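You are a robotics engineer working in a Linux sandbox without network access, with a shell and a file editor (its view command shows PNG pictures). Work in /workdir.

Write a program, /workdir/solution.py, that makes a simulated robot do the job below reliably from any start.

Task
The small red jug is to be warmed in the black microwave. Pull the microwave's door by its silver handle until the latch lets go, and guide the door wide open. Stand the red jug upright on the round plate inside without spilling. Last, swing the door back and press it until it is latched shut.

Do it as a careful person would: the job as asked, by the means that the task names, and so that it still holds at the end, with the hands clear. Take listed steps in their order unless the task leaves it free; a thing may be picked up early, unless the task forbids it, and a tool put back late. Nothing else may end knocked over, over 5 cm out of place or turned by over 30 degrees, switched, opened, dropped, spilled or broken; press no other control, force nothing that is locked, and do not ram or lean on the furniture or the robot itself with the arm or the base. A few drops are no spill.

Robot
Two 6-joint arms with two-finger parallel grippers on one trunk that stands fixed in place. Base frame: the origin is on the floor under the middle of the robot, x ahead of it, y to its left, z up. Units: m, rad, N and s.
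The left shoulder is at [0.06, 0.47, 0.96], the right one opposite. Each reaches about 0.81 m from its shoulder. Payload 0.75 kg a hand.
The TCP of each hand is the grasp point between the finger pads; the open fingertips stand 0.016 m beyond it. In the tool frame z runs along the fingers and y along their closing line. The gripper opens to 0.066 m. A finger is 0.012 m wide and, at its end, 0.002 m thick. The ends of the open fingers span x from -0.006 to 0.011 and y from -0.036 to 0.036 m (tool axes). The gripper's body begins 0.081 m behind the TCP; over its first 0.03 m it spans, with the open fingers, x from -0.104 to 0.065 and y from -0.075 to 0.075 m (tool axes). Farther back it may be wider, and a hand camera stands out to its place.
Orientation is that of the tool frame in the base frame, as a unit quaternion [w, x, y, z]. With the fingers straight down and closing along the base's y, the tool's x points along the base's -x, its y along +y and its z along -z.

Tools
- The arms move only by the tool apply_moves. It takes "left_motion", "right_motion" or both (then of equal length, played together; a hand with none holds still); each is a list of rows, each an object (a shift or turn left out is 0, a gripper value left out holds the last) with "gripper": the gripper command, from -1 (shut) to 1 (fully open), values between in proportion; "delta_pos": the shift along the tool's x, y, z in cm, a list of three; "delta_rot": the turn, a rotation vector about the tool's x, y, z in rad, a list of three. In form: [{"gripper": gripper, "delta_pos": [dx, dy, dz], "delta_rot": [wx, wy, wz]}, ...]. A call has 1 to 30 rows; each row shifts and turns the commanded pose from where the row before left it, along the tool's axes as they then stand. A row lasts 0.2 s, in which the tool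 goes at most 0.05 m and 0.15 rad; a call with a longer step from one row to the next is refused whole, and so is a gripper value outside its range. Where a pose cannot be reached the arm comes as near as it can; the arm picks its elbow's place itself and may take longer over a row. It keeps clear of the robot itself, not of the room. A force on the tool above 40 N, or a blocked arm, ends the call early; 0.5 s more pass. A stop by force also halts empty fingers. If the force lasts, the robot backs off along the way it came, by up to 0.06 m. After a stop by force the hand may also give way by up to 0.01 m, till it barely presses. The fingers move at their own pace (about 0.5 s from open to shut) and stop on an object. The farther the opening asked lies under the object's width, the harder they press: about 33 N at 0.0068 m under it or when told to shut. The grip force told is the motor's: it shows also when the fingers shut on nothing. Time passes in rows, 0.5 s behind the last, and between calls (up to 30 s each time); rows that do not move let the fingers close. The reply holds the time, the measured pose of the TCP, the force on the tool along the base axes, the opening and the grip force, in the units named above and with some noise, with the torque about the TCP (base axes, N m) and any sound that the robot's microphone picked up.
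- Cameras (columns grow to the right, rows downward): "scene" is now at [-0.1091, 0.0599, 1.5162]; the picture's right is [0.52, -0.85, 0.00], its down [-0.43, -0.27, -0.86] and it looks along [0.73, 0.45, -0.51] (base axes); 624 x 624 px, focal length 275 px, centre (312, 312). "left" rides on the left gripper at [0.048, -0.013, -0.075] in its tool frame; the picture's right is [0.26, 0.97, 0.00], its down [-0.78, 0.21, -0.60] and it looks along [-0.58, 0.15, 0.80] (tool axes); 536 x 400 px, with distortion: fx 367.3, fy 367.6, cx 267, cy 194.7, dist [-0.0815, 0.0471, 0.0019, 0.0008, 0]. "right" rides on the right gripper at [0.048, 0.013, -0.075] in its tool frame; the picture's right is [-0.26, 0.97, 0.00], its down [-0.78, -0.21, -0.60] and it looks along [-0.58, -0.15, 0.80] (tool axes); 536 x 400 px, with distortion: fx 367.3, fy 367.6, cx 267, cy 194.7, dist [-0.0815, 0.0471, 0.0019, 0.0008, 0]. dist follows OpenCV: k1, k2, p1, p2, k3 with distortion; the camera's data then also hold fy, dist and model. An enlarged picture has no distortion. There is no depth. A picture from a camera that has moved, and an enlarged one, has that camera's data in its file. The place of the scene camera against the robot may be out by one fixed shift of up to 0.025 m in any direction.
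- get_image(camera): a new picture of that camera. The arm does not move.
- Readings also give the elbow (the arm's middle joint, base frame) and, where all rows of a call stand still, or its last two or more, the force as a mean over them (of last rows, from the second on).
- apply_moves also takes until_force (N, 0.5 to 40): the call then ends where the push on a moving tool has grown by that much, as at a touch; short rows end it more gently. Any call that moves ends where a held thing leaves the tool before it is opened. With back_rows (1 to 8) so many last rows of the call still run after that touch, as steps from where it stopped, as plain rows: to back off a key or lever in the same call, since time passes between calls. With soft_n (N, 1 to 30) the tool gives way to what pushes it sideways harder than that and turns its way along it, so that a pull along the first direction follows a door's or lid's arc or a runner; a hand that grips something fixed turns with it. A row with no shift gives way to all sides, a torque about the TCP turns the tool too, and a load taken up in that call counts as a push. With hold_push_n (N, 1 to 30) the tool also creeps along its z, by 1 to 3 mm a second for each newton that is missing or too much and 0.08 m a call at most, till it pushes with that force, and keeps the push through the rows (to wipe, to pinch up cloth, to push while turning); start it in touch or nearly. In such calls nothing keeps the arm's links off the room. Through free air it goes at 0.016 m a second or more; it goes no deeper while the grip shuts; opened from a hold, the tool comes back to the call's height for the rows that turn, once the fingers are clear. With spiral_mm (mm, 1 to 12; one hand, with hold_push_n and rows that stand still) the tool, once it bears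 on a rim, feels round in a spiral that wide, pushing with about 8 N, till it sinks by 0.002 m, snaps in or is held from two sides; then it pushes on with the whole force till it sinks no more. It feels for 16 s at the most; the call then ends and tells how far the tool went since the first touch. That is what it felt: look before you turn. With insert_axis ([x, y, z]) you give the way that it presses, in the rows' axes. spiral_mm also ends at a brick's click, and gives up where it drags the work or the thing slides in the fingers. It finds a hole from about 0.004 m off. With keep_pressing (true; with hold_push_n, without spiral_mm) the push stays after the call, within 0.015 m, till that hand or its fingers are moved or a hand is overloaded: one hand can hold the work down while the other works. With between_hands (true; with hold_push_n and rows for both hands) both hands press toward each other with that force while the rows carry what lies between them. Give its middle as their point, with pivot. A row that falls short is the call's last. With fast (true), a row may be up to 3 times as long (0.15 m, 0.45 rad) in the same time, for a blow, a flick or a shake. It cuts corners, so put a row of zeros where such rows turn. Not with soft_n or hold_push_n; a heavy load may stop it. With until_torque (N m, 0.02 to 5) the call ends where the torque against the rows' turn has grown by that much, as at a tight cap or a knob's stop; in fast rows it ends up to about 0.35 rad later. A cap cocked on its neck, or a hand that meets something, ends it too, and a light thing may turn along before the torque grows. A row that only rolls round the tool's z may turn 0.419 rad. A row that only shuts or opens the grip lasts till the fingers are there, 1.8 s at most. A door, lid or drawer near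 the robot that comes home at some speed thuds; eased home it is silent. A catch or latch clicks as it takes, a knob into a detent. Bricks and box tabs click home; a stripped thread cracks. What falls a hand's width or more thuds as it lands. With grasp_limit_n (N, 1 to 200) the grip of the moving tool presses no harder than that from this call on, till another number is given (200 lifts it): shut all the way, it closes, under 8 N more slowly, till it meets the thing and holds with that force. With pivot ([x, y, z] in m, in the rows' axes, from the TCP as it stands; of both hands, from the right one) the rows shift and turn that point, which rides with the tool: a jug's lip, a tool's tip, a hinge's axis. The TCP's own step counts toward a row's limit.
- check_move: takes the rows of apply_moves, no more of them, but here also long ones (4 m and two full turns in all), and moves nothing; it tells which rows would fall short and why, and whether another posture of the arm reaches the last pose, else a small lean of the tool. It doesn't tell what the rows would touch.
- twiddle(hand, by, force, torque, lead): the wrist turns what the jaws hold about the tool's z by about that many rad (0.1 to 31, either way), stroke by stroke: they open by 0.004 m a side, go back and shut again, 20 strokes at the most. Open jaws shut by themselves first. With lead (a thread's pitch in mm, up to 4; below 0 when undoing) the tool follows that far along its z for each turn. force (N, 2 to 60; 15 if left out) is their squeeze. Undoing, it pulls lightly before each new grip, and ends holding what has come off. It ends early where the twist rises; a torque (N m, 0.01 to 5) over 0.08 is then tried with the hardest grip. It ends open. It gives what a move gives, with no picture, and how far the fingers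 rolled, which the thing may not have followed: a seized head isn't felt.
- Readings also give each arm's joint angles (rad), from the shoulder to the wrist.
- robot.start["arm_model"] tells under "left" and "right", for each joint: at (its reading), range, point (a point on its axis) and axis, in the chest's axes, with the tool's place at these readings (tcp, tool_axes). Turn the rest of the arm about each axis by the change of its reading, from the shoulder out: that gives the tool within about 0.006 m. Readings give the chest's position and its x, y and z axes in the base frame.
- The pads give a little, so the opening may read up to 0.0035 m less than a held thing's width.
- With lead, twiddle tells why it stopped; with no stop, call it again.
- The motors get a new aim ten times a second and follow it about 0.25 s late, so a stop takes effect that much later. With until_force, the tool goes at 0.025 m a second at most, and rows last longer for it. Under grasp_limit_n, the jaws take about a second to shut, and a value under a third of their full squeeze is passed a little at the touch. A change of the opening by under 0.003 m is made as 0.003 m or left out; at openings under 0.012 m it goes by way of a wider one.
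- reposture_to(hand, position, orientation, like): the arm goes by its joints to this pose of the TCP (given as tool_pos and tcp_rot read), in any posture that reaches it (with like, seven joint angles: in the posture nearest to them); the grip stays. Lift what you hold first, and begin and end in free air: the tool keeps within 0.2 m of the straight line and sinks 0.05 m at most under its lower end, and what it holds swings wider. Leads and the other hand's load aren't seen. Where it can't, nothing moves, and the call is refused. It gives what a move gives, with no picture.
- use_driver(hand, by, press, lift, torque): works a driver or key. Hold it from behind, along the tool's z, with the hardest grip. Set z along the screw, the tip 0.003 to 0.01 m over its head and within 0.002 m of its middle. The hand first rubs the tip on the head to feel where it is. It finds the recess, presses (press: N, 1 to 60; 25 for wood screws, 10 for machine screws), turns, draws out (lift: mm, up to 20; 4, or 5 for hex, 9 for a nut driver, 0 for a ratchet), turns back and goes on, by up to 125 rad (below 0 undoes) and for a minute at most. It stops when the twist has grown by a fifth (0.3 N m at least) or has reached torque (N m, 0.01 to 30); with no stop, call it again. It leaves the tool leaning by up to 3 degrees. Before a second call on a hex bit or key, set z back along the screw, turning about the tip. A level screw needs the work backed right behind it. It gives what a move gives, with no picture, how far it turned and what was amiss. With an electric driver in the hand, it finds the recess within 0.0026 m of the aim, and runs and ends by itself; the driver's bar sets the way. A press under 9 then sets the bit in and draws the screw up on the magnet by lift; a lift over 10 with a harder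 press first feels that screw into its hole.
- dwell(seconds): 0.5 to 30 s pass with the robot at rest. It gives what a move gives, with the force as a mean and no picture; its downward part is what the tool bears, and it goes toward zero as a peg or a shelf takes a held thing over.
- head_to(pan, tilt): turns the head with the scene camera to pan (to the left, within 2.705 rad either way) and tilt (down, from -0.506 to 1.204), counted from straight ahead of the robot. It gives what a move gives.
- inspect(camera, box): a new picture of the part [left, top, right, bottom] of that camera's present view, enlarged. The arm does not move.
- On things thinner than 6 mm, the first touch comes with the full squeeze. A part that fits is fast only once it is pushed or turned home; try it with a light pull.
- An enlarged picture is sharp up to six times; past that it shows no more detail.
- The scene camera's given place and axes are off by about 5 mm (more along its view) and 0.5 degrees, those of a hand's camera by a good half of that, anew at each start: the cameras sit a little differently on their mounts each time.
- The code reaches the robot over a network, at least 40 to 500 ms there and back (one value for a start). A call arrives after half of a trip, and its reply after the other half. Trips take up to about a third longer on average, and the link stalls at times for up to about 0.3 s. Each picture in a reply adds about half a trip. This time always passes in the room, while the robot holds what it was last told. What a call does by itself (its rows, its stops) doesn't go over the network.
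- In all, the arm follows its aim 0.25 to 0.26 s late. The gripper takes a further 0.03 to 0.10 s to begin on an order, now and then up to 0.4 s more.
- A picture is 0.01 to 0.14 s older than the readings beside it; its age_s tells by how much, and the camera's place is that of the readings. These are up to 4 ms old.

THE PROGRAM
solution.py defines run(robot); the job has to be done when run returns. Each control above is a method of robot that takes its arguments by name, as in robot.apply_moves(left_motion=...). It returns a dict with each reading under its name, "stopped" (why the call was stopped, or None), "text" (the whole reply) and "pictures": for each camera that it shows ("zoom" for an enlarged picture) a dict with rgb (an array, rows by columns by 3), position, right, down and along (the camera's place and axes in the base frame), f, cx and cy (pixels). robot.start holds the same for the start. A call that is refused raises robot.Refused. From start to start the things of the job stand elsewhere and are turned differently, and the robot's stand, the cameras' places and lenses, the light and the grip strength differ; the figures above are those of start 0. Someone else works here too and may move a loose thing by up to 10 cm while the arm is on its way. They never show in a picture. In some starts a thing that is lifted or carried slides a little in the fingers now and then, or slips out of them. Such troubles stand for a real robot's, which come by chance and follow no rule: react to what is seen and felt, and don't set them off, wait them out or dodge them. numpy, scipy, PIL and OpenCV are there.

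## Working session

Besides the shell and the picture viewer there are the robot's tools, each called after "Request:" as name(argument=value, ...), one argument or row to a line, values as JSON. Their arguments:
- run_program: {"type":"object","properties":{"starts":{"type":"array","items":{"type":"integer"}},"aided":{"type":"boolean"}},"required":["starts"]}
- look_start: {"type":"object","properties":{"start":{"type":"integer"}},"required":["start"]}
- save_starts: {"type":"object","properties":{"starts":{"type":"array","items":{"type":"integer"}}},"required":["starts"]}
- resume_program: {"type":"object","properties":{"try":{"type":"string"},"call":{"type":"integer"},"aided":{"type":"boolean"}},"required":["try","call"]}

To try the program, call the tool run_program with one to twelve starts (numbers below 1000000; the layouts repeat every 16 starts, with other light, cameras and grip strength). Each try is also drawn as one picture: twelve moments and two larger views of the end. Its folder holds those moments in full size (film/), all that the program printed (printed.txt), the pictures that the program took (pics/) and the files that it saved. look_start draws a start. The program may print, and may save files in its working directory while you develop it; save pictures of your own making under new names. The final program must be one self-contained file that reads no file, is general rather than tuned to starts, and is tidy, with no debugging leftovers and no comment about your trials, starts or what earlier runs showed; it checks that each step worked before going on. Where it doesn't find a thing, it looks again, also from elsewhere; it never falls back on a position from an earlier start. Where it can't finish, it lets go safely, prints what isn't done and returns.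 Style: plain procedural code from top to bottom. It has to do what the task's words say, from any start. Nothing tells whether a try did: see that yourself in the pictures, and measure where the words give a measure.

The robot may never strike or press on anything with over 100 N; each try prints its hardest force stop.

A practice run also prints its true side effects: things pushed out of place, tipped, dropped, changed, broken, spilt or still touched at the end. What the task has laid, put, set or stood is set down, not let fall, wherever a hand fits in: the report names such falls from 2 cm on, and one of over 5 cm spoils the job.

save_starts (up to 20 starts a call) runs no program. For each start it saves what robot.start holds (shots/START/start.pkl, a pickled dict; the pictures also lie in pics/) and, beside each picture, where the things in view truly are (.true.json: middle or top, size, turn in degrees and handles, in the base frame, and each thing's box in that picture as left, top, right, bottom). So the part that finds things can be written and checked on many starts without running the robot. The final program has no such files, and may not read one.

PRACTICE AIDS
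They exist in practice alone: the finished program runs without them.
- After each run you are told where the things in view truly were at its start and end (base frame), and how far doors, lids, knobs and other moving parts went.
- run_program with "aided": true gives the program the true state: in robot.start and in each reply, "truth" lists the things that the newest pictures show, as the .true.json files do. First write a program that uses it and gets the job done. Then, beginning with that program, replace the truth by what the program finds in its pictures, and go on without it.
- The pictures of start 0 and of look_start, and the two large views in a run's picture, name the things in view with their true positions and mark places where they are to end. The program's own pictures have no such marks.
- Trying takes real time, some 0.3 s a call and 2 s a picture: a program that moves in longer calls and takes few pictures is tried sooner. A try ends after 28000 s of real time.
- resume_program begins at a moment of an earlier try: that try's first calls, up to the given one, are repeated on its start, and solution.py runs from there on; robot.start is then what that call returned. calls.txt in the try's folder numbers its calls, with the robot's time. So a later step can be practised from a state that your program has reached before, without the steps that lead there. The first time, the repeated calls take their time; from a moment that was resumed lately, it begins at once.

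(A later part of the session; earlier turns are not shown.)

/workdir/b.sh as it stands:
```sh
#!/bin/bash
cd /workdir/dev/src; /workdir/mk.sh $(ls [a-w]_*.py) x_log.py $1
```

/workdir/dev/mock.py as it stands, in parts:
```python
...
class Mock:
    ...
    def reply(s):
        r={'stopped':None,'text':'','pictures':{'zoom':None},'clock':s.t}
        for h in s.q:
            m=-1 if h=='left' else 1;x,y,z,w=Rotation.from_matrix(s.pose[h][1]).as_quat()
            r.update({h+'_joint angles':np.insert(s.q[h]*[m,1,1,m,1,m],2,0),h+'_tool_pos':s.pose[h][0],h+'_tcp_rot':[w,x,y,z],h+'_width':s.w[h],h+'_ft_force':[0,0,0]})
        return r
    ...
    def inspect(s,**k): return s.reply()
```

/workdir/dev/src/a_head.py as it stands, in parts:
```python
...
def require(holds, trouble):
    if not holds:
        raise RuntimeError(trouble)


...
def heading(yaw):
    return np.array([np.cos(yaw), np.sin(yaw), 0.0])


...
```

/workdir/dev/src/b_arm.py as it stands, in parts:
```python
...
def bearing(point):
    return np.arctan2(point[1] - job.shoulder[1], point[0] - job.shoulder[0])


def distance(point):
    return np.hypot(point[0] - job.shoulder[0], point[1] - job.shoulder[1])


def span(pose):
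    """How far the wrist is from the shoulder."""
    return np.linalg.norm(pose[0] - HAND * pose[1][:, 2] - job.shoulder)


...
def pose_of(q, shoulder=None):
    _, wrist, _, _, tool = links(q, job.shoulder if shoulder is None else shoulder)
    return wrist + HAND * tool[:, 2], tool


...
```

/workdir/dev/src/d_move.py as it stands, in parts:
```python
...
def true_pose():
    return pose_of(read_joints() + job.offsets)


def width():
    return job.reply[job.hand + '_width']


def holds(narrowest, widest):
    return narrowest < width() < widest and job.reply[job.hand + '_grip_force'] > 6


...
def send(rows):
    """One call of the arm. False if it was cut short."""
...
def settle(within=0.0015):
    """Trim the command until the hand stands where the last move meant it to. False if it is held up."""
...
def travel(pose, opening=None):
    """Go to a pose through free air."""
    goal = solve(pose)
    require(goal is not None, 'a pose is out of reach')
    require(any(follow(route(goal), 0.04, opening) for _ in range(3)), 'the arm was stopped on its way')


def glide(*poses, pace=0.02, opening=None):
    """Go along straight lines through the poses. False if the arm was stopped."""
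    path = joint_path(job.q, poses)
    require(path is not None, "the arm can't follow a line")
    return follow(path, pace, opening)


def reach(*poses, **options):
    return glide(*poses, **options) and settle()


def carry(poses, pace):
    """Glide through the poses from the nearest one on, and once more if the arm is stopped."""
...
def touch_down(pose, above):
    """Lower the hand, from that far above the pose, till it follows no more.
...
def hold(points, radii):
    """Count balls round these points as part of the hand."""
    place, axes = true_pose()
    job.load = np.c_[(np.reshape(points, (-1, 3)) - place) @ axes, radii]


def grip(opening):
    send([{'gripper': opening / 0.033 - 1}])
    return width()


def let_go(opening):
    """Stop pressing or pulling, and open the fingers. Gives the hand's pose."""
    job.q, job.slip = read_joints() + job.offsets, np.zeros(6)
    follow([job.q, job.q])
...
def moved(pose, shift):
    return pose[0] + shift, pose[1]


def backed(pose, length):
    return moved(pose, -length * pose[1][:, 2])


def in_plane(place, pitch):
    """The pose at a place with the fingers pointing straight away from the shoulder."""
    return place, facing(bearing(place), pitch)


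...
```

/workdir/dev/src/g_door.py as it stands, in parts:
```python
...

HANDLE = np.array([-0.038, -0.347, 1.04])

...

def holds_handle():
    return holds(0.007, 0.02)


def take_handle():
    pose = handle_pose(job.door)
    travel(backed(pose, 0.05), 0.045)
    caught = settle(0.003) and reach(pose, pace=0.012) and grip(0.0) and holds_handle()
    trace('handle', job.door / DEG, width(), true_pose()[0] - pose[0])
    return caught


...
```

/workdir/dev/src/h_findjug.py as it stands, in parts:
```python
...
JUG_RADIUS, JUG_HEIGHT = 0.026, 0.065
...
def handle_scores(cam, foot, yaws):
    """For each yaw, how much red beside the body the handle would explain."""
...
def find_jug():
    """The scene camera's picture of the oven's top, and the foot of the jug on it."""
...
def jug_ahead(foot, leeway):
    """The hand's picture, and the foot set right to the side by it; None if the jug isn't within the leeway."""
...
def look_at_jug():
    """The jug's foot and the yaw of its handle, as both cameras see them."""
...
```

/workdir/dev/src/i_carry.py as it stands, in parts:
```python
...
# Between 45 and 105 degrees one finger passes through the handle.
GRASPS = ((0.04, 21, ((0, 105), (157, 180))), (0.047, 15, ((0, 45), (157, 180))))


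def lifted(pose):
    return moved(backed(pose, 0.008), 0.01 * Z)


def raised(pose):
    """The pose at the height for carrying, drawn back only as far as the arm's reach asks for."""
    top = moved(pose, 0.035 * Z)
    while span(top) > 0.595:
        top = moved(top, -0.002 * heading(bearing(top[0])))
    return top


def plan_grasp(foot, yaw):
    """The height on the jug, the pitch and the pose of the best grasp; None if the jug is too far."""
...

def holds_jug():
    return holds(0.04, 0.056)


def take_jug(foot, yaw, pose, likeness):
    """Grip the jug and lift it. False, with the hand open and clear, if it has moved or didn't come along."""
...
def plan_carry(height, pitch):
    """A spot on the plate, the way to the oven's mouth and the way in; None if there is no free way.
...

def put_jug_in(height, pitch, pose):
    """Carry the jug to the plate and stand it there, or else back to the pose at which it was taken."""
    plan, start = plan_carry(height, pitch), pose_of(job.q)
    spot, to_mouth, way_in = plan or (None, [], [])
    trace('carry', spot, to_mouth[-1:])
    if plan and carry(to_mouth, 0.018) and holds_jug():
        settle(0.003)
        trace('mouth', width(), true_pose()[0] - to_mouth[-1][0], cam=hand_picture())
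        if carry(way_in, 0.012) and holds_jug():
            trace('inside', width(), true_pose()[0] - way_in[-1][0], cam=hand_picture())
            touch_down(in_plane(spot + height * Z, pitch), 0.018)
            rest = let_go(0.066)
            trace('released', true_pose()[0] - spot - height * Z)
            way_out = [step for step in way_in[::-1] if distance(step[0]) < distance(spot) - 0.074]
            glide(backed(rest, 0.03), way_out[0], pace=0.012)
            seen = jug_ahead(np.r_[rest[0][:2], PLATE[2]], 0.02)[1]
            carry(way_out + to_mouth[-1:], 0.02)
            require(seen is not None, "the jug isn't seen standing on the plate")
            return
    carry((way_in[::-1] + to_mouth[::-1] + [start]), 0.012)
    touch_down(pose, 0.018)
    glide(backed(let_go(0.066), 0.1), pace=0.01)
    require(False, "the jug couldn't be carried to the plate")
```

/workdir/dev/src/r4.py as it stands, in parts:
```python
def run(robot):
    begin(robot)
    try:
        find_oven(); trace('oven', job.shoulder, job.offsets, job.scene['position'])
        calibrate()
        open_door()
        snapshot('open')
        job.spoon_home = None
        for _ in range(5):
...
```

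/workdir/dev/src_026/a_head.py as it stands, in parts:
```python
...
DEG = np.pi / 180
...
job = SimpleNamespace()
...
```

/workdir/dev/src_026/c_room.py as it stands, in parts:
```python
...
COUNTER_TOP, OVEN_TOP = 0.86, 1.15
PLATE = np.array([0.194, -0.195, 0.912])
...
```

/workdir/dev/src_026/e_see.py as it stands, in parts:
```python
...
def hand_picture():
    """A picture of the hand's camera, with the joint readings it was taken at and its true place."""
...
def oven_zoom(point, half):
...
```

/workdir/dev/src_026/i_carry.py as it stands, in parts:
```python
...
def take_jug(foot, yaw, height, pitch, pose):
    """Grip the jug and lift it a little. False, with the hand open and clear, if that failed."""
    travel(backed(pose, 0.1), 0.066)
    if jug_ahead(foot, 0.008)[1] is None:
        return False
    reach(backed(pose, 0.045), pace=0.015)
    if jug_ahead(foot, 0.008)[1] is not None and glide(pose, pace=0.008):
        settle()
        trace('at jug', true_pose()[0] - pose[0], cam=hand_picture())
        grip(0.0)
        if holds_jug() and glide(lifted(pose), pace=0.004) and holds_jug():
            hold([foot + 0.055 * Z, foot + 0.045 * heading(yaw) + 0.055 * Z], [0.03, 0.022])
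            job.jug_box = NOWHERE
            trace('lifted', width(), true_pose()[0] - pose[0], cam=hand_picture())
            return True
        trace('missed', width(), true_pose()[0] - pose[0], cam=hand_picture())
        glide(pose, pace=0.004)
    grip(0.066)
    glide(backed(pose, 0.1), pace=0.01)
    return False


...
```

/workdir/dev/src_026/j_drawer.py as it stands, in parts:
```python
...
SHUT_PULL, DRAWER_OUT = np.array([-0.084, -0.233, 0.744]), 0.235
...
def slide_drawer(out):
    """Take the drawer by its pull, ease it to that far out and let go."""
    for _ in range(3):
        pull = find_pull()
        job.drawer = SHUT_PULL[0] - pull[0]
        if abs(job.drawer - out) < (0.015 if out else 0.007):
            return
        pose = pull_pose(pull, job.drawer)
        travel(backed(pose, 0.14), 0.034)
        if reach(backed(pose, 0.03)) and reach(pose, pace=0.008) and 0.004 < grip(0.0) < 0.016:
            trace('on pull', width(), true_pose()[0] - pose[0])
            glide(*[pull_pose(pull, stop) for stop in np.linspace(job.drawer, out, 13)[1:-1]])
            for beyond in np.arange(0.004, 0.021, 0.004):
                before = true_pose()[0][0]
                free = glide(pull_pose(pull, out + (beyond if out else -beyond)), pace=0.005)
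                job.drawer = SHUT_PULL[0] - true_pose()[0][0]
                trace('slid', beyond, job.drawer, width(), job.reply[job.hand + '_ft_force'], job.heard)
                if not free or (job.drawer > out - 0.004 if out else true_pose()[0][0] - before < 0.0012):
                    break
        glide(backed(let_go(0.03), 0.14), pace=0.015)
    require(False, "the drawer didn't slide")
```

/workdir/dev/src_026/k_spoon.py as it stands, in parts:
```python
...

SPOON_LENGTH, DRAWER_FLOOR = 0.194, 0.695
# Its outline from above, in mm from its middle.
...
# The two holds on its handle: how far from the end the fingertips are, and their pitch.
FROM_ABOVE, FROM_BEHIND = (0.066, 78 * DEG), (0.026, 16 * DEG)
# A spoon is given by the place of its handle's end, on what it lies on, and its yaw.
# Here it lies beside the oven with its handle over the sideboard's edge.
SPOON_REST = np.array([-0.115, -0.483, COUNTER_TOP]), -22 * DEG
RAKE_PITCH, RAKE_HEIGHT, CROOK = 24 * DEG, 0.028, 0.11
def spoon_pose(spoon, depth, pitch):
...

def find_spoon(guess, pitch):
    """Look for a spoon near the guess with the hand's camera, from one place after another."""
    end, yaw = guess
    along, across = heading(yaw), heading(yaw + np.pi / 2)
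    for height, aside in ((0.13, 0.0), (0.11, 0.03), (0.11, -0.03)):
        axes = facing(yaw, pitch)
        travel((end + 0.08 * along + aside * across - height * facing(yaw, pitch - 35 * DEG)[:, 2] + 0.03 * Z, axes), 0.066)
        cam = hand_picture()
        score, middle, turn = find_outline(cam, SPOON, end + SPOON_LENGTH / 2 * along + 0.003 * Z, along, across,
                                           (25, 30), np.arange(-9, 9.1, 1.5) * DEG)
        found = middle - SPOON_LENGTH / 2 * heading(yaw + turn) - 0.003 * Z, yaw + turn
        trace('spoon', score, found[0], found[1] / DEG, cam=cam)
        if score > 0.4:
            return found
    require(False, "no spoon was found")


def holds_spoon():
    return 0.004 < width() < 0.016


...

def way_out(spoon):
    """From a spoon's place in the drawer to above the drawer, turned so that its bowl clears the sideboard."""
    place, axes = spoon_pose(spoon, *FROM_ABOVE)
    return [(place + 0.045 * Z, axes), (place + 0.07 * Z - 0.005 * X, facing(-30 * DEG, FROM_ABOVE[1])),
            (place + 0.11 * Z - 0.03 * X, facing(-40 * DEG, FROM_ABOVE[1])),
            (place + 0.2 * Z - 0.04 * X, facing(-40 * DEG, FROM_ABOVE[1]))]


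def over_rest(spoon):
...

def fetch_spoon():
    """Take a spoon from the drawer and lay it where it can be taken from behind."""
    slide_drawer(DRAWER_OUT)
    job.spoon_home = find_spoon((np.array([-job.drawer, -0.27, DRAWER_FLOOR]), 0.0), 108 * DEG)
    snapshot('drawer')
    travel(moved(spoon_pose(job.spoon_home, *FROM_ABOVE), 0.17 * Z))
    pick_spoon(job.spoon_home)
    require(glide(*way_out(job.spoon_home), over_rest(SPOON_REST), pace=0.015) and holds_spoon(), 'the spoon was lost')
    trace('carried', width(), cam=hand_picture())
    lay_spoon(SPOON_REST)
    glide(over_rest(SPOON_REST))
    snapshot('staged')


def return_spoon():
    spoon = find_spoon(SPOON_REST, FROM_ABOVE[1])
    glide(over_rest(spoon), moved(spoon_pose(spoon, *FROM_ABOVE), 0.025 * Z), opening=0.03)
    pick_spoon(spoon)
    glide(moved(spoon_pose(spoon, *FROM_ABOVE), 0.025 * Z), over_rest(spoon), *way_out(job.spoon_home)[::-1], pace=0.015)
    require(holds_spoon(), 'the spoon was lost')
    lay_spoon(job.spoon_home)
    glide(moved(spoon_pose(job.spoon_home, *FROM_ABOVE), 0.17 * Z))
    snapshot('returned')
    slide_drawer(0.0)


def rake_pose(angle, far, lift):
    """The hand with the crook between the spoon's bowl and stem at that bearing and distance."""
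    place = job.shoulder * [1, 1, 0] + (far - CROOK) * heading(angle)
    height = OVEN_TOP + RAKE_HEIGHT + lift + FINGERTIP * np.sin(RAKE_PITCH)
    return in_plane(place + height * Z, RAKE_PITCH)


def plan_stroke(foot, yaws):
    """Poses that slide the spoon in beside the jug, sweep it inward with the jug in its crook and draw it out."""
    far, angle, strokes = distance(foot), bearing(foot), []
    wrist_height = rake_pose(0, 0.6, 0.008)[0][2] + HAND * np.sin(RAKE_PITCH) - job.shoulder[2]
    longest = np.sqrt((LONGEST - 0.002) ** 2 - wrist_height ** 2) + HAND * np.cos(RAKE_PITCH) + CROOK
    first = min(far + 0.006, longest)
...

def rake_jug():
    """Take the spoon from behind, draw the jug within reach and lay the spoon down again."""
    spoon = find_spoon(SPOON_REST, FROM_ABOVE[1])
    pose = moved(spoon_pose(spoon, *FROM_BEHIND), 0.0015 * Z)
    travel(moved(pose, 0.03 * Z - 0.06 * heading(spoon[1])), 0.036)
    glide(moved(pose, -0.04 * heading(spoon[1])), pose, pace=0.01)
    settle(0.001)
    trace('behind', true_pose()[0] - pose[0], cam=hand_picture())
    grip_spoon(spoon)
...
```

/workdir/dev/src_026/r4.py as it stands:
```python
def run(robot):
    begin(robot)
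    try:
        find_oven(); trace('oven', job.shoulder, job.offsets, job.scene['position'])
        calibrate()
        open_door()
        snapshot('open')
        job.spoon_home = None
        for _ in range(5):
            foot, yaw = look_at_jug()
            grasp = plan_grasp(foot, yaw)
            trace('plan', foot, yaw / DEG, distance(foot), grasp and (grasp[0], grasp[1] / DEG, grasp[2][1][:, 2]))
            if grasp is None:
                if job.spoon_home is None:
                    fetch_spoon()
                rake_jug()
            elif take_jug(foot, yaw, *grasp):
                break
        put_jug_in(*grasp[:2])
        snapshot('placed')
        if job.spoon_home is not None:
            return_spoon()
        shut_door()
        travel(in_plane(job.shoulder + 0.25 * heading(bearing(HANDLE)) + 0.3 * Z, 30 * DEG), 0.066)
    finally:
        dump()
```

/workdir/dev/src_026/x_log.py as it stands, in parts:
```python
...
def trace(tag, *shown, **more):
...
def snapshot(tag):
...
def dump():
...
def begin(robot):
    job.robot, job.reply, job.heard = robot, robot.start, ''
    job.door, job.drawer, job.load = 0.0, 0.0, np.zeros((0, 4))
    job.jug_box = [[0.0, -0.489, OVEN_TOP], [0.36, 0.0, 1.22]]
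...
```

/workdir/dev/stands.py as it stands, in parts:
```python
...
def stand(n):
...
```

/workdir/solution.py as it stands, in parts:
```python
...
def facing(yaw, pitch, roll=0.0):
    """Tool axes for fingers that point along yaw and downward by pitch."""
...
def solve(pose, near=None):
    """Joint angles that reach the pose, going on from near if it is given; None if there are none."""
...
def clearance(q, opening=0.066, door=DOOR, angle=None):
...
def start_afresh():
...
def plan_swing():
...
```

```bash
cd /workdir/dev/src; cat > ed.py <<'E'
def sub(f,a,b):
    s=open(f).read(); assert s.count(a)==1,(f,a,s.count(a)); open(f,'w').write(s.replace(a,b))
def between(f,a,b,new):
    s=open(f).read(); i=s.index(a); j=s.index(b,i) if b else len(s); open(f,'w').write(s[:i]+new+s[j:])
E
mv ed.py ../ed.py; PYTHONPATH=.. python3 - <<'E'
from ed import *
between('i_carry.py','def put_jug_in',None,'''def put_jug_in(height, pitch, pose):
    """Carry the jug to the plate and stand it there. False if it had to go back to the pose, or was lost."""
    plan, start = plan_carry(height, pitch), pose_of(job.q)
    spot, to_mouth, way_in = plan or (None, [], [])
    trace('carry', spot, to_mouth[-1:])
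    if plan and carry(to_mouth, 0.018) and holds_jug():
        settle(0.003)
        trace('mouth', width(), true_pose()[0] - to_mouth[-1][0], cam=hand_picture())
        if carry(way_in, 0.012) and holds_jug():
            trace('inside', width(), true_pose()[0] - way_in[-1][0], cam=hand_picture())
            touch_down(in_plane(spot + height * Z, pitch), 0.018)
            rest = let_go(0.066)
            trace('released', true_pose()[0] - spot - height * Z)
            way_out = [step for step in way_in[::-1] if distance(step[0]) < distance(spot) - 0.074]
            glide(backed(rest, 0.03), way_out[0], pace=0.012)
            seen = jug_ahead(np.r_[rest[0][:2], PLATE[2]], 0.02)[1]
            carry(way_out + to_mouth[-1:], 0.02)
            require(seen is not None, "the jug isn't seen standing on the plate")
            return True
    carry(way_in[::-1] + to_mouth[::-1] + [start], 0.012)
    if holds_jug():
        touch_down(pose, 0.018)
    glide(backed(let_go(0.066), 0.1), pace=0.01)
    require(plan, 'the arm has no free way to the plate')
    return False
''')
sub('j_drawer.py',"0.004 < grip(0.0) < 0.016:","shut_on(0.004, 0.016):")
sub('d_move.py','''    send([{'gripper': opening / 0.033 - 1}])
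    return width()
''','''    send([{'gripper': opening / 0.033 - 1}])


def shut_on(narrowest, widest):
    grip(0.0)
    return holds(narrowest, widest)
''')
sub('d_move.py','''def width():
    return job.reply[job.hand + '_width']


def holds(narrowest, widest):
    return narrowest < width() < widest and''','''def holds(narrowest, widest):
    return narrowest < job.reply[job.hand + '_width'] < widest and''')
open('x_log.py','a').write("def width():\n    return job.reply[job.hand + '_width'], job.reply[job.hand + '_grip_force']\n")
sub('g_door.py','''def holds_handle():
    return holds(0.007, 0.02)


''','')
s=open('g_door.py').read().replace('grip(0.0) and holds_handle()','shut_on(*HANDLE_WIDTH)').replace('holds_handle()','holds(*HANDLE_WIDTH)').replace("HANDLE = np.array([-0.038, -0.347, 1.04])","HANDLE, HANDLE_WIDTH = np.array([-0.038, -0.347, 1.04]), (0.007, 0.02)");open('g_door.py','w').write(s)
sub('i_carry.py','''def holds_jug():
    return holds(0.04, 0.056)


''','')
sub('i_carry.py','''        grip(0.0)
        if holds_jug() and''','''        if shut_on(*JUG_WIDTH) and''')
s=open('i_carry.py').read().replace('holds_jug()','holds(*JUG_WIDTH)').replace("((0, 45), (157, 180))))\n","((0, 45), (157, 180))))\nJUG_WIDTH = 0.04, 0.056\n");open('i_carry.py','w').write(s)

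sub('k_spoon.py',"SPOON_LENGTH, DRAWER_FLOOR = 0.194, 0.695","SPOON_LENGTH, SPOON_WIDTH, DRAWER_FLOOR = 0.194, (0.004, 0.016), 0.695")
sub('k_spoon.py',"(0.066, 78 * DEG)","(0.074, 71 * DEG)")
sub('k_spoon.py',"np.array([-0.115, -0.483, COUNTER_TOP]), -22 * DEG","np.array([-0.12, -0.473, COUNTER_TOP]), -26 * DEG")
between('k_spoon.py','def holds_spoon','def way_out','''def lift_spoon(spoon, pose):
    """Grip the spoon and lift it. False, with the hand open, if it wasn't caught or slipped out."""
    shut_on(*SPOON_WIDTH)
    trace('spoon gripped', width(), true_pose()[0] - pose[0], cam=hand_picture())
    hold([spoon[0] + far * heading(spoon[1]) + 0.012 * Z for far in (0.09, 0.13, 0.17)], [0.01, 0.01, 0.02])
    carry([moved(pose, 0.04 * Z)], 0.01)
    trace('spoon lifted', width(), cam=hand_picture())
    if holds(*SPOON_WIDTH):
        return True
    let_go(0.03)
    return False


def pick_spoon(spoon):
    pose = spoon_pose(spoon, *FROM_ABOVE)
    reach(moved(pose, 0.012 * Z), opening=0.03)
    touch_down(pose, 0.006)
    return lift_spoon(spoon, pose)


def lay_spoon(spoon):
    pose = spoon_pose(spoon, *FROM_ABOVE)
    reach(moved(pose, 0.015 * Z), pace=0.012)
    touch_down(pose, 0.009)
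    let_go(0.028)


''')
between('k_spoon.py','def fetch_spoon','def rake_pose','''def fetch_spoon():
    """Take a spoon from the drawer and lay it where it can be taken from behind."""
    slide_drawer(DRAWER_OUT)
    spoon = job.spoon_home = find_spoon((np.array([-job.drawer, -0.27, DRAWER_FLOOR]), 0.0), 108 * DEG)
    snapshot('drawer')
    for _ in range(4):
        above = moved(spoon_pose(spoon, *FROM_ABOVE), 0.17 * Z)
        travel(above)
        if pick_spoon(spoon):
            job.spoon_out = True
            require(carry(way_out(spoon) + [over_rest(SPOON_REST)], 0.015) and holds(*SPOON_WIDTH), 'the spoon was lost')
            trace('carried', width(), cam=hand_picture())
            lay_spoon(SPOON_REST)
            glide(over_rest(SPOON_REST))
            snapshot('staged')
            return
        glide(above)
        spoon = find_spoon(spoon, 108 * DEG)
    require(False, "the spoon couldn't be picked up")


def return_spoon():
    spoon = SPOON_REST
    for _ in range(4):
        spoon = find_spoon(spoon, 78 * DEG)
        glide(over_rest(spoon), moved(spoon_pose(spoon, *FROM_ABOVE), 0.025 * Z), opening=0.03)
        caught = pick_spoon(spoon)
        glide(over_rest(spoon), pace=0.015)
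        if caught:
            require(carry(way_out(job.spoon_home)[::-1], 0.015) and holds(*SPOON_WIDTH), 'the spoon was lost')
            lay_spoon(job.spoon_home)
            glide(moved(spoon_pose(job.spoon_home, *FROM_ABOVE), 0.17 * Z))
            snapshot('returned')
            return
    require(False, "the spoon couldn't be picked up")


''')
between('k_spoon.py','def rake_jug',None,'''def behind(spoon, back, up):
    return moved(spoon_pose(spoon, *FROM_BEHIND), (up + 0.0015) * Z - back * heading(spoon[1]))


def take_rake():
    """Take the spoon from behind."""
    spoon = SPOON_REST
    for _ in range(4):
        spoon = find_spoon(spoon, 78 * DEG)
        travel(behind(spoon, 0.06, 0.03), 0.036)
        reach(behind(spoon, 0.04, 0.0), pace=0.01)
        glide(behind(spoon, 0.0, 0.0), pace=0.01)
        settle(0.001)
        caught = lift_spoon(spoon, behind(spoon, 0.0, 0.0))
        glide(behind(spoon, 0.15, 0.06), pace=0.012)
        if caught:
            snapshot('armed')
            return
    require(False, "the spoon couldn't be picked up")


def lay_rake():
    travel(behind(SPOON_REST, 0.15, 0.06))
    reach(behind(SPOON_REST, 0.0, 0.03), behind(SPOON_REST, 0.0, 0.004), pace=0.012)
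    glide(behind(SPOON_REST, 0.0, 0.0), pace=0.004)
    trace('laid', width(), true_pose()[0] - behind(SPOON_REST, 0.0, 0.0)[0], cam=hand_picture())
    let_go(0.036)
    glide(behind(SPOON_REST, 0.04, 0.0), behind(SPOON_REST, 0.06, 0.03))
    snapshot('raked')


def rake_jug():
    """Draw the jug nearer, stroke by stroke."""
    for _ in range(7):
        require(holds(*SPOON_WIDTH), 'the spoon was lost')
        cam, foot = find_jug()
        if distance(foot) < 0.685:
            return
        yaws = np.arange(0, 360, 6) * DEG
        scores = handle_scores(cam, foot, yaws)
        way_in, sweep, way_back = plan_stroke(foot, yaws[scores > scores.max() - 0.15])
        travel(way_in[0])
        settle(0.003)
        if jug_ahead(foot, 0.012)[1] is not None:
            if glide(*way_in[1:], pace=0.015):
                settle(0.002)
                trace('lane', true_pose()[0] - way_in[-1][0], cam=oven_zoom(foot, 60))
                carry(sweep, 0.008)
                trace('swept', true_pose()[0] - sweep[-1][0], cam=oven_zoom(foot, 100))
                carry(way_back, 0.015)
            else:
                carry(way_in[::-1], 0.015)
''')
open('m_run.py','w').write('''

# ---------------------------------------------------------------- the job

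def load_jug():
    for attempt in range(7):
        foot, yaw = look_at_jug()
        grasp = plan_grasp(foot, yaw)
        trace('plan', foot, yaw / DEG, distance(foot), grasp and (grasp[0], grasp[1] / DEG, grasp[2][1][:, 2]))
        if grasp is None:
            if not job.spoon_out:
                fetch_spoon()
            take_rake()
            try:
                rake_jug()
            finally:
                lay_rake()
        elif take_jug(foot, yaw, grasp[2], 0.65 - 0.03 * attempt) and put_jug_in(*grasp):
            snapshot('placed')
            return
    require(False, "the jug couldn't be picked up")


def withdraw():
    travel(in_plane(job.shoulder + 0.25 * heading(bearing(HANDLE)) + 0.3 * Z, 30 * DEG), 0.066)


def done(what, step, *values):
    """Do a step of the job, or tell why it isn't done."""
    try:
        step(*values)
    except (RuntimeError, job.robot.Refused) as trouble:
        print(f'Not done: {what} ({trouble}).')
        trace('FAILED', what, trouble)
        return False
    return True


def do_job(robot):
    job.robot, job.reply, job.heard = robot, robot.start, ''
    job.door, job.drawer, job.spoon_out, job.load = 0.0, 0.0, False, np.zeros((0, 4))
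    job.jug_box = [[0.0, -0.489, OVEN_TOP], [0.36, 0.0, OVEN_TOP + JUG_HEIGHT]]
    if not done('the whole job', find_oven):
        return
    trace('oven', job.shoulder, job.offsets, job.scene['position'])
    if done('the whole job', calibrate) and done('the whole job', open_door):
        snapshot('open')
        finish()
    done('drawing the hand back', withdraw)


def finish():
    done('standing the jug on the plate', load_jug)
    if job.spoon_out:
        done('putting the spoon back', return_spoon)
    if job.drawer > 0.007:
        done('shutting the drawer', slide_drawer, 0.0)
    done('latching the door', shut_door)
''')
open('r4.py','w').write('''def run(robot):
    try:
        do_job(robot)
    finally:
        dump()
''')
sub('x_log.py',"job.door, job.drawer, job.load = 0.0, 0.0, np.zeros((0, 4))","job.door, job.drawer, job.spoon_out, job.load = 0.0, 0.0, False, np.zeros((0, 4))")
E
cd /workdir; ./b.sh r4.py; cat dev/mock.py
```

```text
import numpy as np,pickle
from scipy.spatial.transform import Rotation
class Mock:
    def __init__(s,sol,start=0,watch=None):
        s.sol=sol;s.start=pickle.load(open(f'/workdir/shots/{start}/start.pkl','rb'));s.start['truth']=[1];s.watch=watch;s.q={};s.pose={};s.w={'left':.066,'right':.066};s.t=0;s.calls=0
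        for h in('left','right'):
            m=-1 if h=='left' else 1
            s.q[h]=np.delete(s.start[h+'_joint angles'],2)*[m,1,1,m,1,m];w,x,y,z=s.start[h+'_tcp_rot']
            s.pose[h]=(np.array(s.start[h+'_tool_pos']),Rotation.from_quat([x,y,z,w]).as_matrix())
    def reply(s):
        r={'stopped':None,'text':'','pictures':{'zoom':None},'clock':s.t}
        for h in s.q:
            m=-1 if h=='left' else 1;x,y,z,w=Rotation.from_matrix(s.pose[h][1]).as_quat()
            r.update({h+'_joint angles':np.insert(s.q[h]*[m,1,1,m,1,m],2,0),h+'_tool_pos':s.pose[h][0],h+'_tcp_rot':[w,x,y,z],h+'_width':s.w[h],h+'_ft_force':[0,0,0]})
        return r
    def apply_moves(s,**k):
        h='left' if 'left_motion' in k else 'right';rows=k[h+'_motion'];assert 1<=len(rows)<=30;s.calls+=1;s.t+=.8
        for r in rows:
            d=np.array(r.get('delta_pos',[0,0,0]))/100;t=np.array(r.get('delta_rot',[0,0,0]));assert np.linalg.norm(d)<=.05 and np.linalg.norm(t)<=.15,r
            p,M=s.pose[h];s.pose[h]=(p+M@d,M@Rotation.from_rotvec(t).as_matrix());s.t+=.2
            if 'gripper' in r: assert -1<=r['gripper']<=1.0;s.w[h]=(r['gripper']+1)*.033
            s.q[h]=s.sol.joints_for(s.pose[h],s.q[h],np.array([.06,.47 if h=='left' else -.47,.96]),True)
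            if s.watch: s.watch(s,h)
        return s.reply()
    def inspect(s,**k): return s.reply()
```

```bash
cd /workdir/dev/src; PYTHONPATH=.. python3 - <<'E'
from ed import *
between('k_spoon.py','def lay_spoon','def rake_pose','''def above(spoon):
    """The hand over a spoon: out of the drawer, or back from the oven's side."""
    shift = 0.17 * Z if spoon[0][2] < COUNTER_TOP - 0.05 else 0.04 * Z - 0.06 * heading(spoon[1])
    return moved(spoon_pose(spoon, *FROM_ABOVE), shift)


def way_out(spoon):
    """From a spoon's place in the drawer to above the drawer, turned so that its bowl clears the sideboard."""
    place, axes = spoon_pose(spoon, *FROM_ABOVE)
    return [(place + 0.045 * Z, axes), (place + 0.07 * Z - 0.005 * X, facing(-30 * DEG, FROM_ABOVE[1])),
            (place + 0.11 * Z - 0.03 * X, facing(-40 * DEG, FROM_ABOVE[1])),
            (place + 0.2 * Z - 0.04 * X, facing(-40 * DEG, FROM_ABOVE[1]))]


def pick_spoon(spoon):
    """Take a spoon from above, looking for it anew after each miss. Gives where it lay."""
    for _ in range(4):
        pose = spoon_pose(spoon, *FROM_ABOVE)
        travel(above(spoon), 0.03)
        reach(moved(pose, 0.03 * Z), moved(pose, 0.012 * Z))
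        touch_down(pose, 0.006)
        if lift_spoon(spoon, pose):
            return spoon
        glide(above(spoon))
        spoon = find_spoon(spoon)
    require(False, "the spoon couldn't be picked up")


def move_spoon(spoon, way, goal):
    """Carry the spoon along the way and lay it at the goal, or else where it lay."""
    arrived = carry(way, 0.015)
    if not arrived:
        carry(way[::-1], 0.015)
    trace('carried', width(), cam=hand_picture())
    held, end = holds(*SPOON_WIDTH), goal if arrived else spoon
    pose = spoon_pose(end, *FROM_ABOVE)
    reach(moved(pose, 0.03 * Z), moved(pose, 0.015 * Z), pace=0.012)
    touch_down(pose, 0.009)
    let_go(0.028)
    glide(moved(pose, 0.03 * Z), above(end))
    require(arrived and held, "the spoon didn't get to its place")


def fetch_spoon():
    """Take a spoon from the drawer and lay it where it can be taken from behind."""
    slide_drawer(DRAWER_OUT)
    job.spoon_home = find_spoon((np.array([-job.drawer, -0.27, DRAWER_FLOOR]), 0.0))
    snapshot('drawer')
    spoon = pick_spoon(job.spoon_home)
    move_spoon(spoon, way_out(spoon) + [above(SPOON_REST)], SPOON_REST)
    job.spoon_out = True
    snapshot('staged')


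def return_spoon():
    spoon = pick_spoon(find_spoon(SPOON_REST))
    move_spoon(spoon, [above(spoon)] + way_out(job.spoon_home)[::-1], job.spoon_home)
    snapshot('returned')


''')
between('k_spoon.py','def pick_spoon(spoon):\n    pose','def above','')
sub('k_spoon.py','''def find_spoon(guess, pitch):''','''def in_drawer(spoon):
    return spoon[0][2] < COUNTER_TOP - 0.05


def find_spoon(guess):''')
sub('k_spoon.py','''    along, across = heading(yaw), heading(yaw + np.pi / 2)
''','''    along, across, pitch = heading(yaw), heading(yaw + np.pi / 2), (108 if in_drawer(guess) else 78) * DEG
''')
sub('k_spoon.py','if spoon[0][2] < COUNTER_TOP - 0.05 else 0.04','if in_drawer(spoon) else 0.04')
sub('k_spoon.py','find_spoon(spoon, 78 * DEG)','find_spoon(spoon)')
sub('i_carry.py','''            seen = jug_ahead(np.r_[rest[0][:2], PLATE[2]], 0.02)[1]
''','''            seen = any(jug_ahead(np.r_[rest[0][:2], PLATE[2]], leeway)[1] is not None for leeway in (0.018, 0.05))
''')
sub('i_carry.py','require(seen is not None, "the jug isn','require(seen, "the jug isn')
between('m_run.py','def finish',None,'''def finish():
    loaded = done('standing the jug on the plate and latching the door', load_jug)
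    if job.spoon_out:
        done('putting the spoon back', return_spoon)
    if job.drawer > 0.007:
        done('shutting the drawer', slide_drawer, 0.0)
    if loaded:
        done('latching the door', shut_door)
''')
E
cd /workdir; ./b.sh r4.py; cd dev; python3 - <<'E'
from ed import *
sub('mock.py',"h+'_ft_force':[0,0,0]}","h+'_ft_force':[0,0,0],h+'_grip_force':27}")
open('mock.py','a').write("    def reposture_to(s,**k): return s.reply()\n    class Refused(Exception): pass\n")
E
cat > t23.py <<'E'
# offline dry run of everything after the door is open; prints clearances along all paths:  t23.py A x y yaw
from stands import *
import solution as S, mock, pickle, time, inspect
np.set_printoptions(precision=3,suppress=True,linewidth=200)
n=sys.argv[1];stand(n);job.trim=np.zeros((2,6));job.spoon_out=False
job.robot=mock.Mock(S);job.heard=''
job.q=solve(in_plane(job.shoulder+.4*heading(bearing(HANDLE)-.1)+.35*Z,30*DEG));job.robot.q[job.hand]=job.q-job.offsets;job.robot.pose[job.hand]=pose_of(job.q-job.offsets,job.read_shoulder);job.reply=job.robot.reply()
S.trace=lambda tag,*a,**k:print('  ',tag,*[x for x in a]) if tag in('stroke','plan','FAILED') else None
S.start_afresh();job.swing=S.plan_swing();job.door=job.swing[0]
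S.record=S.snapshot=lambda *a:None
S.friction_lead=lambda q:0
S.hand_picture=lambda:None;S.oven_zoom=lambda *a:None
S.find_pull=lambda:np.array([-0.084-(0 if job.drawer<.01 else job.drawer),-0.233,0.745])
S.find_outline=lambda cam,o,c,*a:(1,c+([0,.02,0] if c[2]<.8 else 0),0)
S.touch_down=lambda pose,a:S.glide(pose)
S.holds=lambda *a:True;S.jug_likeness=lambda *a:1;S.jug_ahead=lambda f,l:(None,f)
foot=[np.array([float(sys.argv[2]),float(sys.argv[3]),1.15])];YAW=float(sys.argv[4])*DEG
def fj():
    job.jug_box=[foot[0]-[.07,.07,0],foot[0]+[.07,.07,.065]];return None,foot[0]
S.find_jug=fj;S.handle_scores=lambda c,f,y:np.cos(y-YAW)
old=S.follow
def follow(path,pace=.03,opening=None,**k):
    st=[f for f in inspect.stack()[1:] if f.function not in('glide','travel','carry','reach','<genexpr>','<lambda>')][0]
    d=job.drawer;job.drawer=-1 if pose_of(path[-1])[0][2]<.84 or pose_of(path[0])[0][2]<.84 else d
    c=[clearance(q,.02) for q in path];job.drawer=d;P=np.array(path)
    if len(path)>2: print('%-12s n=%3d clear %.3f (%.2f) wrist %5.2f..%5.2f roll %.2f span %.3f end'%(st.function,len(path),min(c),np.argmin(c)/len(c),P[:,4].min(),P[:,4].max(),abs(P[:,3]).max(),max(span(pose_of(q)) for q in path)),pose_of(path[-1])[0])
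    if st.function=='rake_jug' and 'way_back' in st.code_context[0]: foot[0]=np.array([.09,-.2,1.15])
    if st.function=='shut_door': job.heard='click'
    return old(path,pace,opening,**k)
S.follow=follow
S.finish();S.withdraw();print(job.robot.t,job.robot.calls)
E
python3 t23.py A .2 -.35 60 | cut -c1-150
```

```text
look_at_jug  n= 25 clear 0.078 (0.96) wrist  0.84.. 1.03 roll 0.00 span 0.565 end [ 0.009 -0.301  1.24 ]
   plan [ 0.2  -0.35  1.15] 59.99999999999999 0.7967389785870903 None
slide_drawer n= 83 clear 0.032 (0.16) wrist -0.48.. 0.84 roll 0.00 span 0.565 end [-0.19  -0.216  0.835]
slide_drawer n= 12 clear 0.025 (0.92) wrist -0.53..-0.48 roll 0.00 span 0.325 end [-0.107 -0.229  0.764]
slide_drawer n=  5 clear 0.002 (0.80) wrist -0.53..-0.51 roll 0.00 span 0.352 end [-0.084 -0.233  0.745]
slide_drawer n= 23 clear 0.002 (0.00) wrist -0.51.. 0.09 roll 0.00 span 0.352 end [-0.299 -0.233  0.745]
slide_drawer n=  4 clear 0.004 (0.75) wrist  0.09.. 0.16 roll 0.00 span 0.242 end [-0.323 -0.233  0.745]
slide_drawer n= 15 clear 0.004 (0.00) wrist  0.16.. 0.77 roll 0.00 span 0.245 end [-0.342 -0.227  0.884]
find_spoon   n= 61 clear 0.019 (0.98) wrist  0.77.. 1.33 roll 0.08 span 0.459 end [-0.197 -0.27   0.849]
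pick_spoon   n= 30 clear 0.019 (0.03) wrist  0.63.. 1.33 roll 0.15 span 0.459 end [-0.17 -0.25  0.88]
pick_spoon   n= 18 clear 0.044 (0.94) wrist  0.18.. 0.63 roll 0.54 span 0.367 end [-0.17  -0.25   0.722]
pick_spoon   n=  3 clear 0.044 (0.67) wrist  0.15.. 0.18 roll 0.62 span 0.356 end [-0.17 -0.25  0.71]
lift_spoon   n=  6 clear -0.011 (0.83) wrist  0.15.. 0.24 roll 0.62 span 0.356 end [-0.17 -0.25  0.75]
move_spoon   n= 56 clear -0.011 (0.00) wrist  0.24.. 0.98 roll 0.39 span 0.519 end [-0.112 -0.477  0.915]
move_spoon   n= 10 clear 0.007 (0.90) wrist  0.98.. 1.15 roll 0.07 span 0.573 end [-0.058 -0.503  0.89 ]
move_spoon   n=  3 clear -0.008 (0.67) wrist  1.07.. 1.11 roll 0.06 span 0.570 end [-0.058 -0.503  0.875]
move_spoon   n= 12 clear -0.001 (0.00) wrist  0.98.. 1.15 roll 0.07 span 0.573 end [-0.112 -0.477  0.915]
find_spoon   n= 15 clear 0.042 (0.00) wrist  0.98.. 1.30 roll 0.07 span 0.542 end [-0.134 -0.466  0.979]
take_rake    n= 86 clear 0.040 (0.99) wrist -0.81.. 1.30 roll 0.38 span 0.542 end [-0.164 -0.451  0.896]
take_rake    n=  5 clear 0.010 (0.80) wrist -0.85..-0.81 roll 0.38 span 0.339 end [-0.146 -0.46   0.866]
take_rake    n=  5 clear 0.010 (0.00) wrist -0.85..-0.76 roll 0.35 span 0.378 end [-0.11  -0.478  0.866]
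lift_spoon   n=  6 clear -0.008 (0.00) wrist -0.76..-0.66 roll 0.38 span 0.378 end [-0.11  -0.478  0.906]
take_rake    n= 17 clear 0.013 (0.00) wrist -0.87..-0.66 roll 0.50 span 0.376 end [-0.245 -0.412  0.926]
   stroke 0.7967389785870903 0.8027389785870903 0.66 1 19.568900587662505 -0.046108026954011644
rake_jug     n= 66 clear 0.035 (0.98) wrist -0.87.. 0.56 roll 0.50 span 0.532 end [-0.075 -0.326  1.225]
rake_jug     n= 19 clear -0.036 (0.42) wrist  0.56.. 0.82 roll 0.00 span 0.599 end [ 0.082 -0.381  1.193]
rake_jug     n= 34 clear -0.042 (0.12) wrist  0.44.. 0.82 roll 0.00 span 0.599 end [-0.023 -0.123  1.185]
rake_jug     n= 28 clear -0.002 (0.00) wrist  0.44.. 0.78 roll 0.00 span 0.528 end [-0.142 -0.169  1.285]
lay_rake     n= 72 clear 0.033 (0.00) wrist -0.87.. 0.77 roll 0.50 span 0.532 end [-0.245 -0.412  0.926]
lay_rake     n= 20 clear -0.004 (0.95) wrist -0.87..-0.68 roll 0.50 span 0.377 end [-0.11  -0.478  0.87 ]
lay_rake     n=  9 clear 0.010 (0.00) wrist -0.85..-0.76 roll 0.38 span 0.378 end [-0.164 -0.451  0.896]
look_at_jug  n= 76 clear 0.040 (0.00) wrist -0.81.. 0.73 roll 0.38 span 0.503 end [-0.06  -0.189  1.24 ]
   plan [ 0.09 -0.2   1.15] 59.99999999999999 0.6636663318264684 (0.04, 21.0, array([ 0.893,  0.272, -0.358]))
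take_jug     n= 37 clear 0.003 (0.97) wrist  0.73.. 0.82 roll 0.82 span 0.535 end [ 0.001 -0.227  1.226]
take_jug     n=  7 clear -0.020 (0.86) wrist  0.78.. 0.82 roll 0.82 span 0.557 end [ 0.05  -0.212  1.206]
take_jug     n=  6 clear -0.036 (0.83) wrist  0.78.. 0.79 roll 0.76 span 0.579 end [ 0.09 -0.2   1.19]
take_jug     n=  6 clear -0.036 (0.00) wrist  0.79.. 0.91 roll 0.69 span 0.594 end [ 0.086 -0.2    1.225]
put_jug_in   n= 47 clear 0.042 (0.68) wrist -0.32.. 0.91 roll 0.60 span 0.594 end [-0.075 -0.195  0.993]
put_jug_in   n= 29 clear 0.012 (0.76) wrist -0.32.. 0.13 roll 0.00 span 0.562 end [ 0.169 -0.194  0.973]
put_jug_in   n=  4 clear 0.007 (0.75) wrist  0.08.. 0.13 roll 0.00 span 0.562 end [ 0.169 -0.194  0.952]
put_jug_in   n=  9 clear 0.007 (0.00) wrist -0.10.. 0.08 roll 0.00 span 0.559 end [ 0.094 -0.19   0.973]
put_jug_in   n= 22 clear 0.013 (0.00) wrist -0.32..-0.10 roll 0.00 span 0.488 end [-0.075 -0.195  0.993]
find_spoon   n= 66 clear 0.033 (0.65) wrist -0.32.. 1.30 roll 0.04 span 0.542 end [-0.134 -0.466  0.979]
pick_spoon   n= 15 clear 0.042 (0.93) wrist  0.98.. 1.30 roll 0.07 span 0.542 end [-0.112 -0.477  0.915]
pick_spoon   n= 10 clear 0.009 (0.90) wrist  0.98.. 1.15 roll 0.07 span 0.573 end [-0.058 -0.503  0.887]
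pick_spoon   n=  3 clear -0.001 (0.67) wrist  1.07.. 1.10 roll 0.06 span 0.569 end [-0.058 -0.503  0.875]
lift_spoon   n=  6 clear -0.008 (0.00) wrist  1.07.. 1.18 roll 0.06 span 0.576 end [-0.058 -0.503  0.915]
move_spoon   n= 62 clear -0.011 (0.98) wrist  0.24.. 1.18 roll 0.39 span 0.576 end [-0.17  -0.25   0.755]
move_spoon   n=  5 clear -0.011 (0.20) wrist  0.18.. 0.26 roll 0.52 span 0.353 end [-0.17  -0.25   0.725]
move_spoon   n=  3 clear -0.011 (0.00) wrist  0.15.. 0.18 roll 0.62 span 0.356 end [-0.17 -0.25  0.71]
move_spoon   n= 20 clear 0.044 (0.00) wrist  0.15.. 0.63 roll 0.61 span 0.367 end [-0.17 -0.25  0.88]
slide_drawer n= 68 clear 0.049 (0.00) wrist  0.63.. 0.77 roll 0.15 span 0.367 end [-0.342 -0.227  0.884]
slide_drawer n= 13 clear 0.016 (0.92) wrist  0.28.. 0.77 roll 0.00 span 0.245 end [-0.327 -0.232  0.775]
slide_drawer n=  4 clear 0.004 (0.75) wrist  0.16.. 0.28 roll 0.00 span 0.234 end [-0.323 -0.233  0.745]
slide_drawer n= 23 clear 0.004 (0.00) wrist -0.46.. 0.16 roll 0.00 span 0.339 end [-0.104 -0.233  0.745]
slide_drawer n=  4 clear -0.001 (0.75) wrist -0.52..-0.46 roll 0.00 span 0.355 end [-0.08  -0.233  0.745]
slide_drawer n= 16 clear -0.017 (0.00) wrist -0.61..-0.56 roll 0.00 span 0.366 end [-0.175 -0.215  0.828]
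take_handle  n=135 clear 0.017 (0.99) wrist -0.60.. 1.86 roll 0.67 span 0.513 end [-0.367  0.078  1.075]
take_handle  n=  6 clear -0.007 (0.83) wrist  1.70.. 1.86 roll 0.68 span 0.444 end [-0.345  0.05   1.04 ]
shut_door    n= 60 clear -0.034 (0.28) wrist  0.57.. 1.70 roll 0.81 span 0.474 end [-0.08 -0.34  1.04]
shut_door    n=  9 clear 0.025 (0.78) wrist  0.91.. 1.03 roll 0.71 span 0.518 end [-0.038 -0.347  1.04 ]
leave_handle n=  7 clear -0.004 (0.00) wrist  1.03.. 1.13 roll 0.70 span 0.518 end [-0.075 -0.36   1.079]
withdraw     n= 47 clear 0.019 (0.00) wrist  1.06.. 1.13 roll 0.70 span 0.516 end [-0.337 -0.238  1.26 ]
244.79999999999683 93
```

```bash
cd /workdir/dev/src; PYTHONPATH=.. python3 - <<'E'
from ed import *
sub('i_carry.py','''        if shut_on(*JUG_WIDTH) and glide(lifted(pose), raised(pose), pace=0.006) and holds(*JUG_WIDTH):
            hold([foot + 0.08 * Z, foot + 0.045 * heading(yaw) + 0.08 * Z], [0.03, 0.022])
''','''        hold([foot + 0.055 * Z, foot + 0.045 * heading(yaw) + 0.055 * Z], [0.03, 0.022])
        if shut_on(*JUG_WIDTH) and carry([lifted(pose), raised(pose)], 0.006) and holds(*JUG_WIDTH):
''')
E
cd /workdir; ./b.sh r4.py; cd dev; for a in "B .2 -.35 147" "D .1 -.3 66" "A .062 -.447 69" "A .085 -.398 123"; do echo $a; python3 t23.py $a | grep -i "plan\|FAIL\|put_jug\|Error\|^[0-9]" | cut -c1-150; done
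```

```text
B .2 -.35 147
   plan [ 0.2  -0.35  1.15] 147.0 0.7780700482604378 None
   plan [ 0.09 -0.2   1.15] 147.0 0.6641182123688524 (0.04, 21.0, array([ 0.821, -0.444, -0.358]))
put_jug_in   n= 48 clear 0.056 (0.00) wrist -0.32.. 1.09 roll 0.84 span 0.595 end [-0.075 -0.195  0.993]
put_jug_in   n= 29 clear 0.012 (0.76) wrist -0.32.. 0.13 roll 0.00 span 0.563 end [ 0.169 -0.197  0.973]
put_jug_in   n=  4 clear 0.007 (0.75) wrist  0.09.. 0.13 roll 0.00 span 0.563 end [ 0.169 -0.197  0.952]
put_jug_in   n=  9 clear 0.007 (0.00) wrist -0.10.. 0.09 roll 0.00 span 0.560 end [ 0.094 -0.203  0.973]
put_jug_in   n= 22 clear 0.013 (0.00) wrist -0.32..-0.10 roll 0.00 span 0.489 end [-0.075 -0.195  0.993]
243.7999999999968 93
D .1 -.3 66
   plan [ 0.1  -0.3   1.15] 66.0 0.4162302965733279 (0.04, 21.0, array([ 0.802,  0.479, -0.358]))
put_jug_in   n= 52 clear 0.042 (0.06) wrist -0.35.. 0.57 roll 0.00 span 0.407 end [-0.075 -0.195  0.993]
put_jug_in   n= 29 clear 0.011 (0.62) wrist -0.43..-0.35 roll 0.00 span 0.358 end [ 0.134 -0.149  0.973]
put_jug_in   n=  4 clear 0.007 (0.75) wrist -0.41..-0.35 roll 0.00 span 0.358 end [ 0.134 -0.149  0.952]
put_jug_in   n= 10 clear 0.007 (0.00) wrist -0.43..-0.41 roll 0.00 span 0.353 end [ 0.079 -0.201  0.973]
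put_jug_in   n= 22 clear 0.011 (0.14) wrist -0.43..-0.35 roll 0.00 span 0.285 end [-0.075 -0.195  0.993]
65.00000000000026 24
A .062 -.447 69
   plan [ 0.062 -0.447  1.15 ] 69.0 0.6988504847247372 (0.04, 21.0, array([ 0.92 , -0.16 , -0.358]))
put_jug_in   n= 54 clear 0.060 (0.06) wrist -0.32.. 0.84 roll 0.46 span 0.594 end [-0.075 -0.195  0.993]
put_jug_in   n= 29 clear 0.012 (0.76) wrist -0.32.. 0.13 roll 0.00 span 0.562 end [ 0.169 -0.194  0.973]
put_jug_in   n=  4 clear 0.007 (0.75) wrist  0.08.. 0.13 roll 0.00 span 0.562 end [ 0.169 -0.194  0.952]
put_jug_in   n= 10 clear 0.007 (0.00) wrist -0.10.. 0.08 roll 0.00 span 0.559 end [ 0.094 -0.19   0.973]
put_jug_in   n= 22 clear 0.013 (0.00) wrist -0.32..-0.10 roll 0.00 span 0.488 end [-0.075 -0.195  0.993]
72.8000000000003 25
A .085 -.398 123
   plan [ 0.085 -0.398  1.15 ] 123.0 0.7011946947888297 (0.047, 14.999999999999998, array([ 0.69 , -0.676, -0.259]))
put_jug_in   n= 56 clear 0.047 (0.00) wrist -0.48.. 0.86 roll 0.77 span 0.595 end [-0.075 -0.195  1.   ]
put_jug_in   n= 29 clear 0.014 (0.86) wrist -0.48..-0.03 roll 0.00 span 0.554 end [ 0.169 -0.194  0.98 ]
put_jug_in   n=  4 clear 0.005 (0.75) wrist -0.08..-0.03 roll 0.00 span 0.554 end [ 0.169 -0.194  0.959]
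put_jug_in   n= 10 clear 0.005 (0.00) wrist -0.25..-0.08 roll 0.00 span 0.551 end [ 0.094 -0.19   0.98 ]
put_jug_in   n= 22 clear 0.019 (0.05) wrist -0.48..-0.25 roll 0.00 span 0.479 end [-0.075 -0.195  1.   ]
70.80000000000028 24
```

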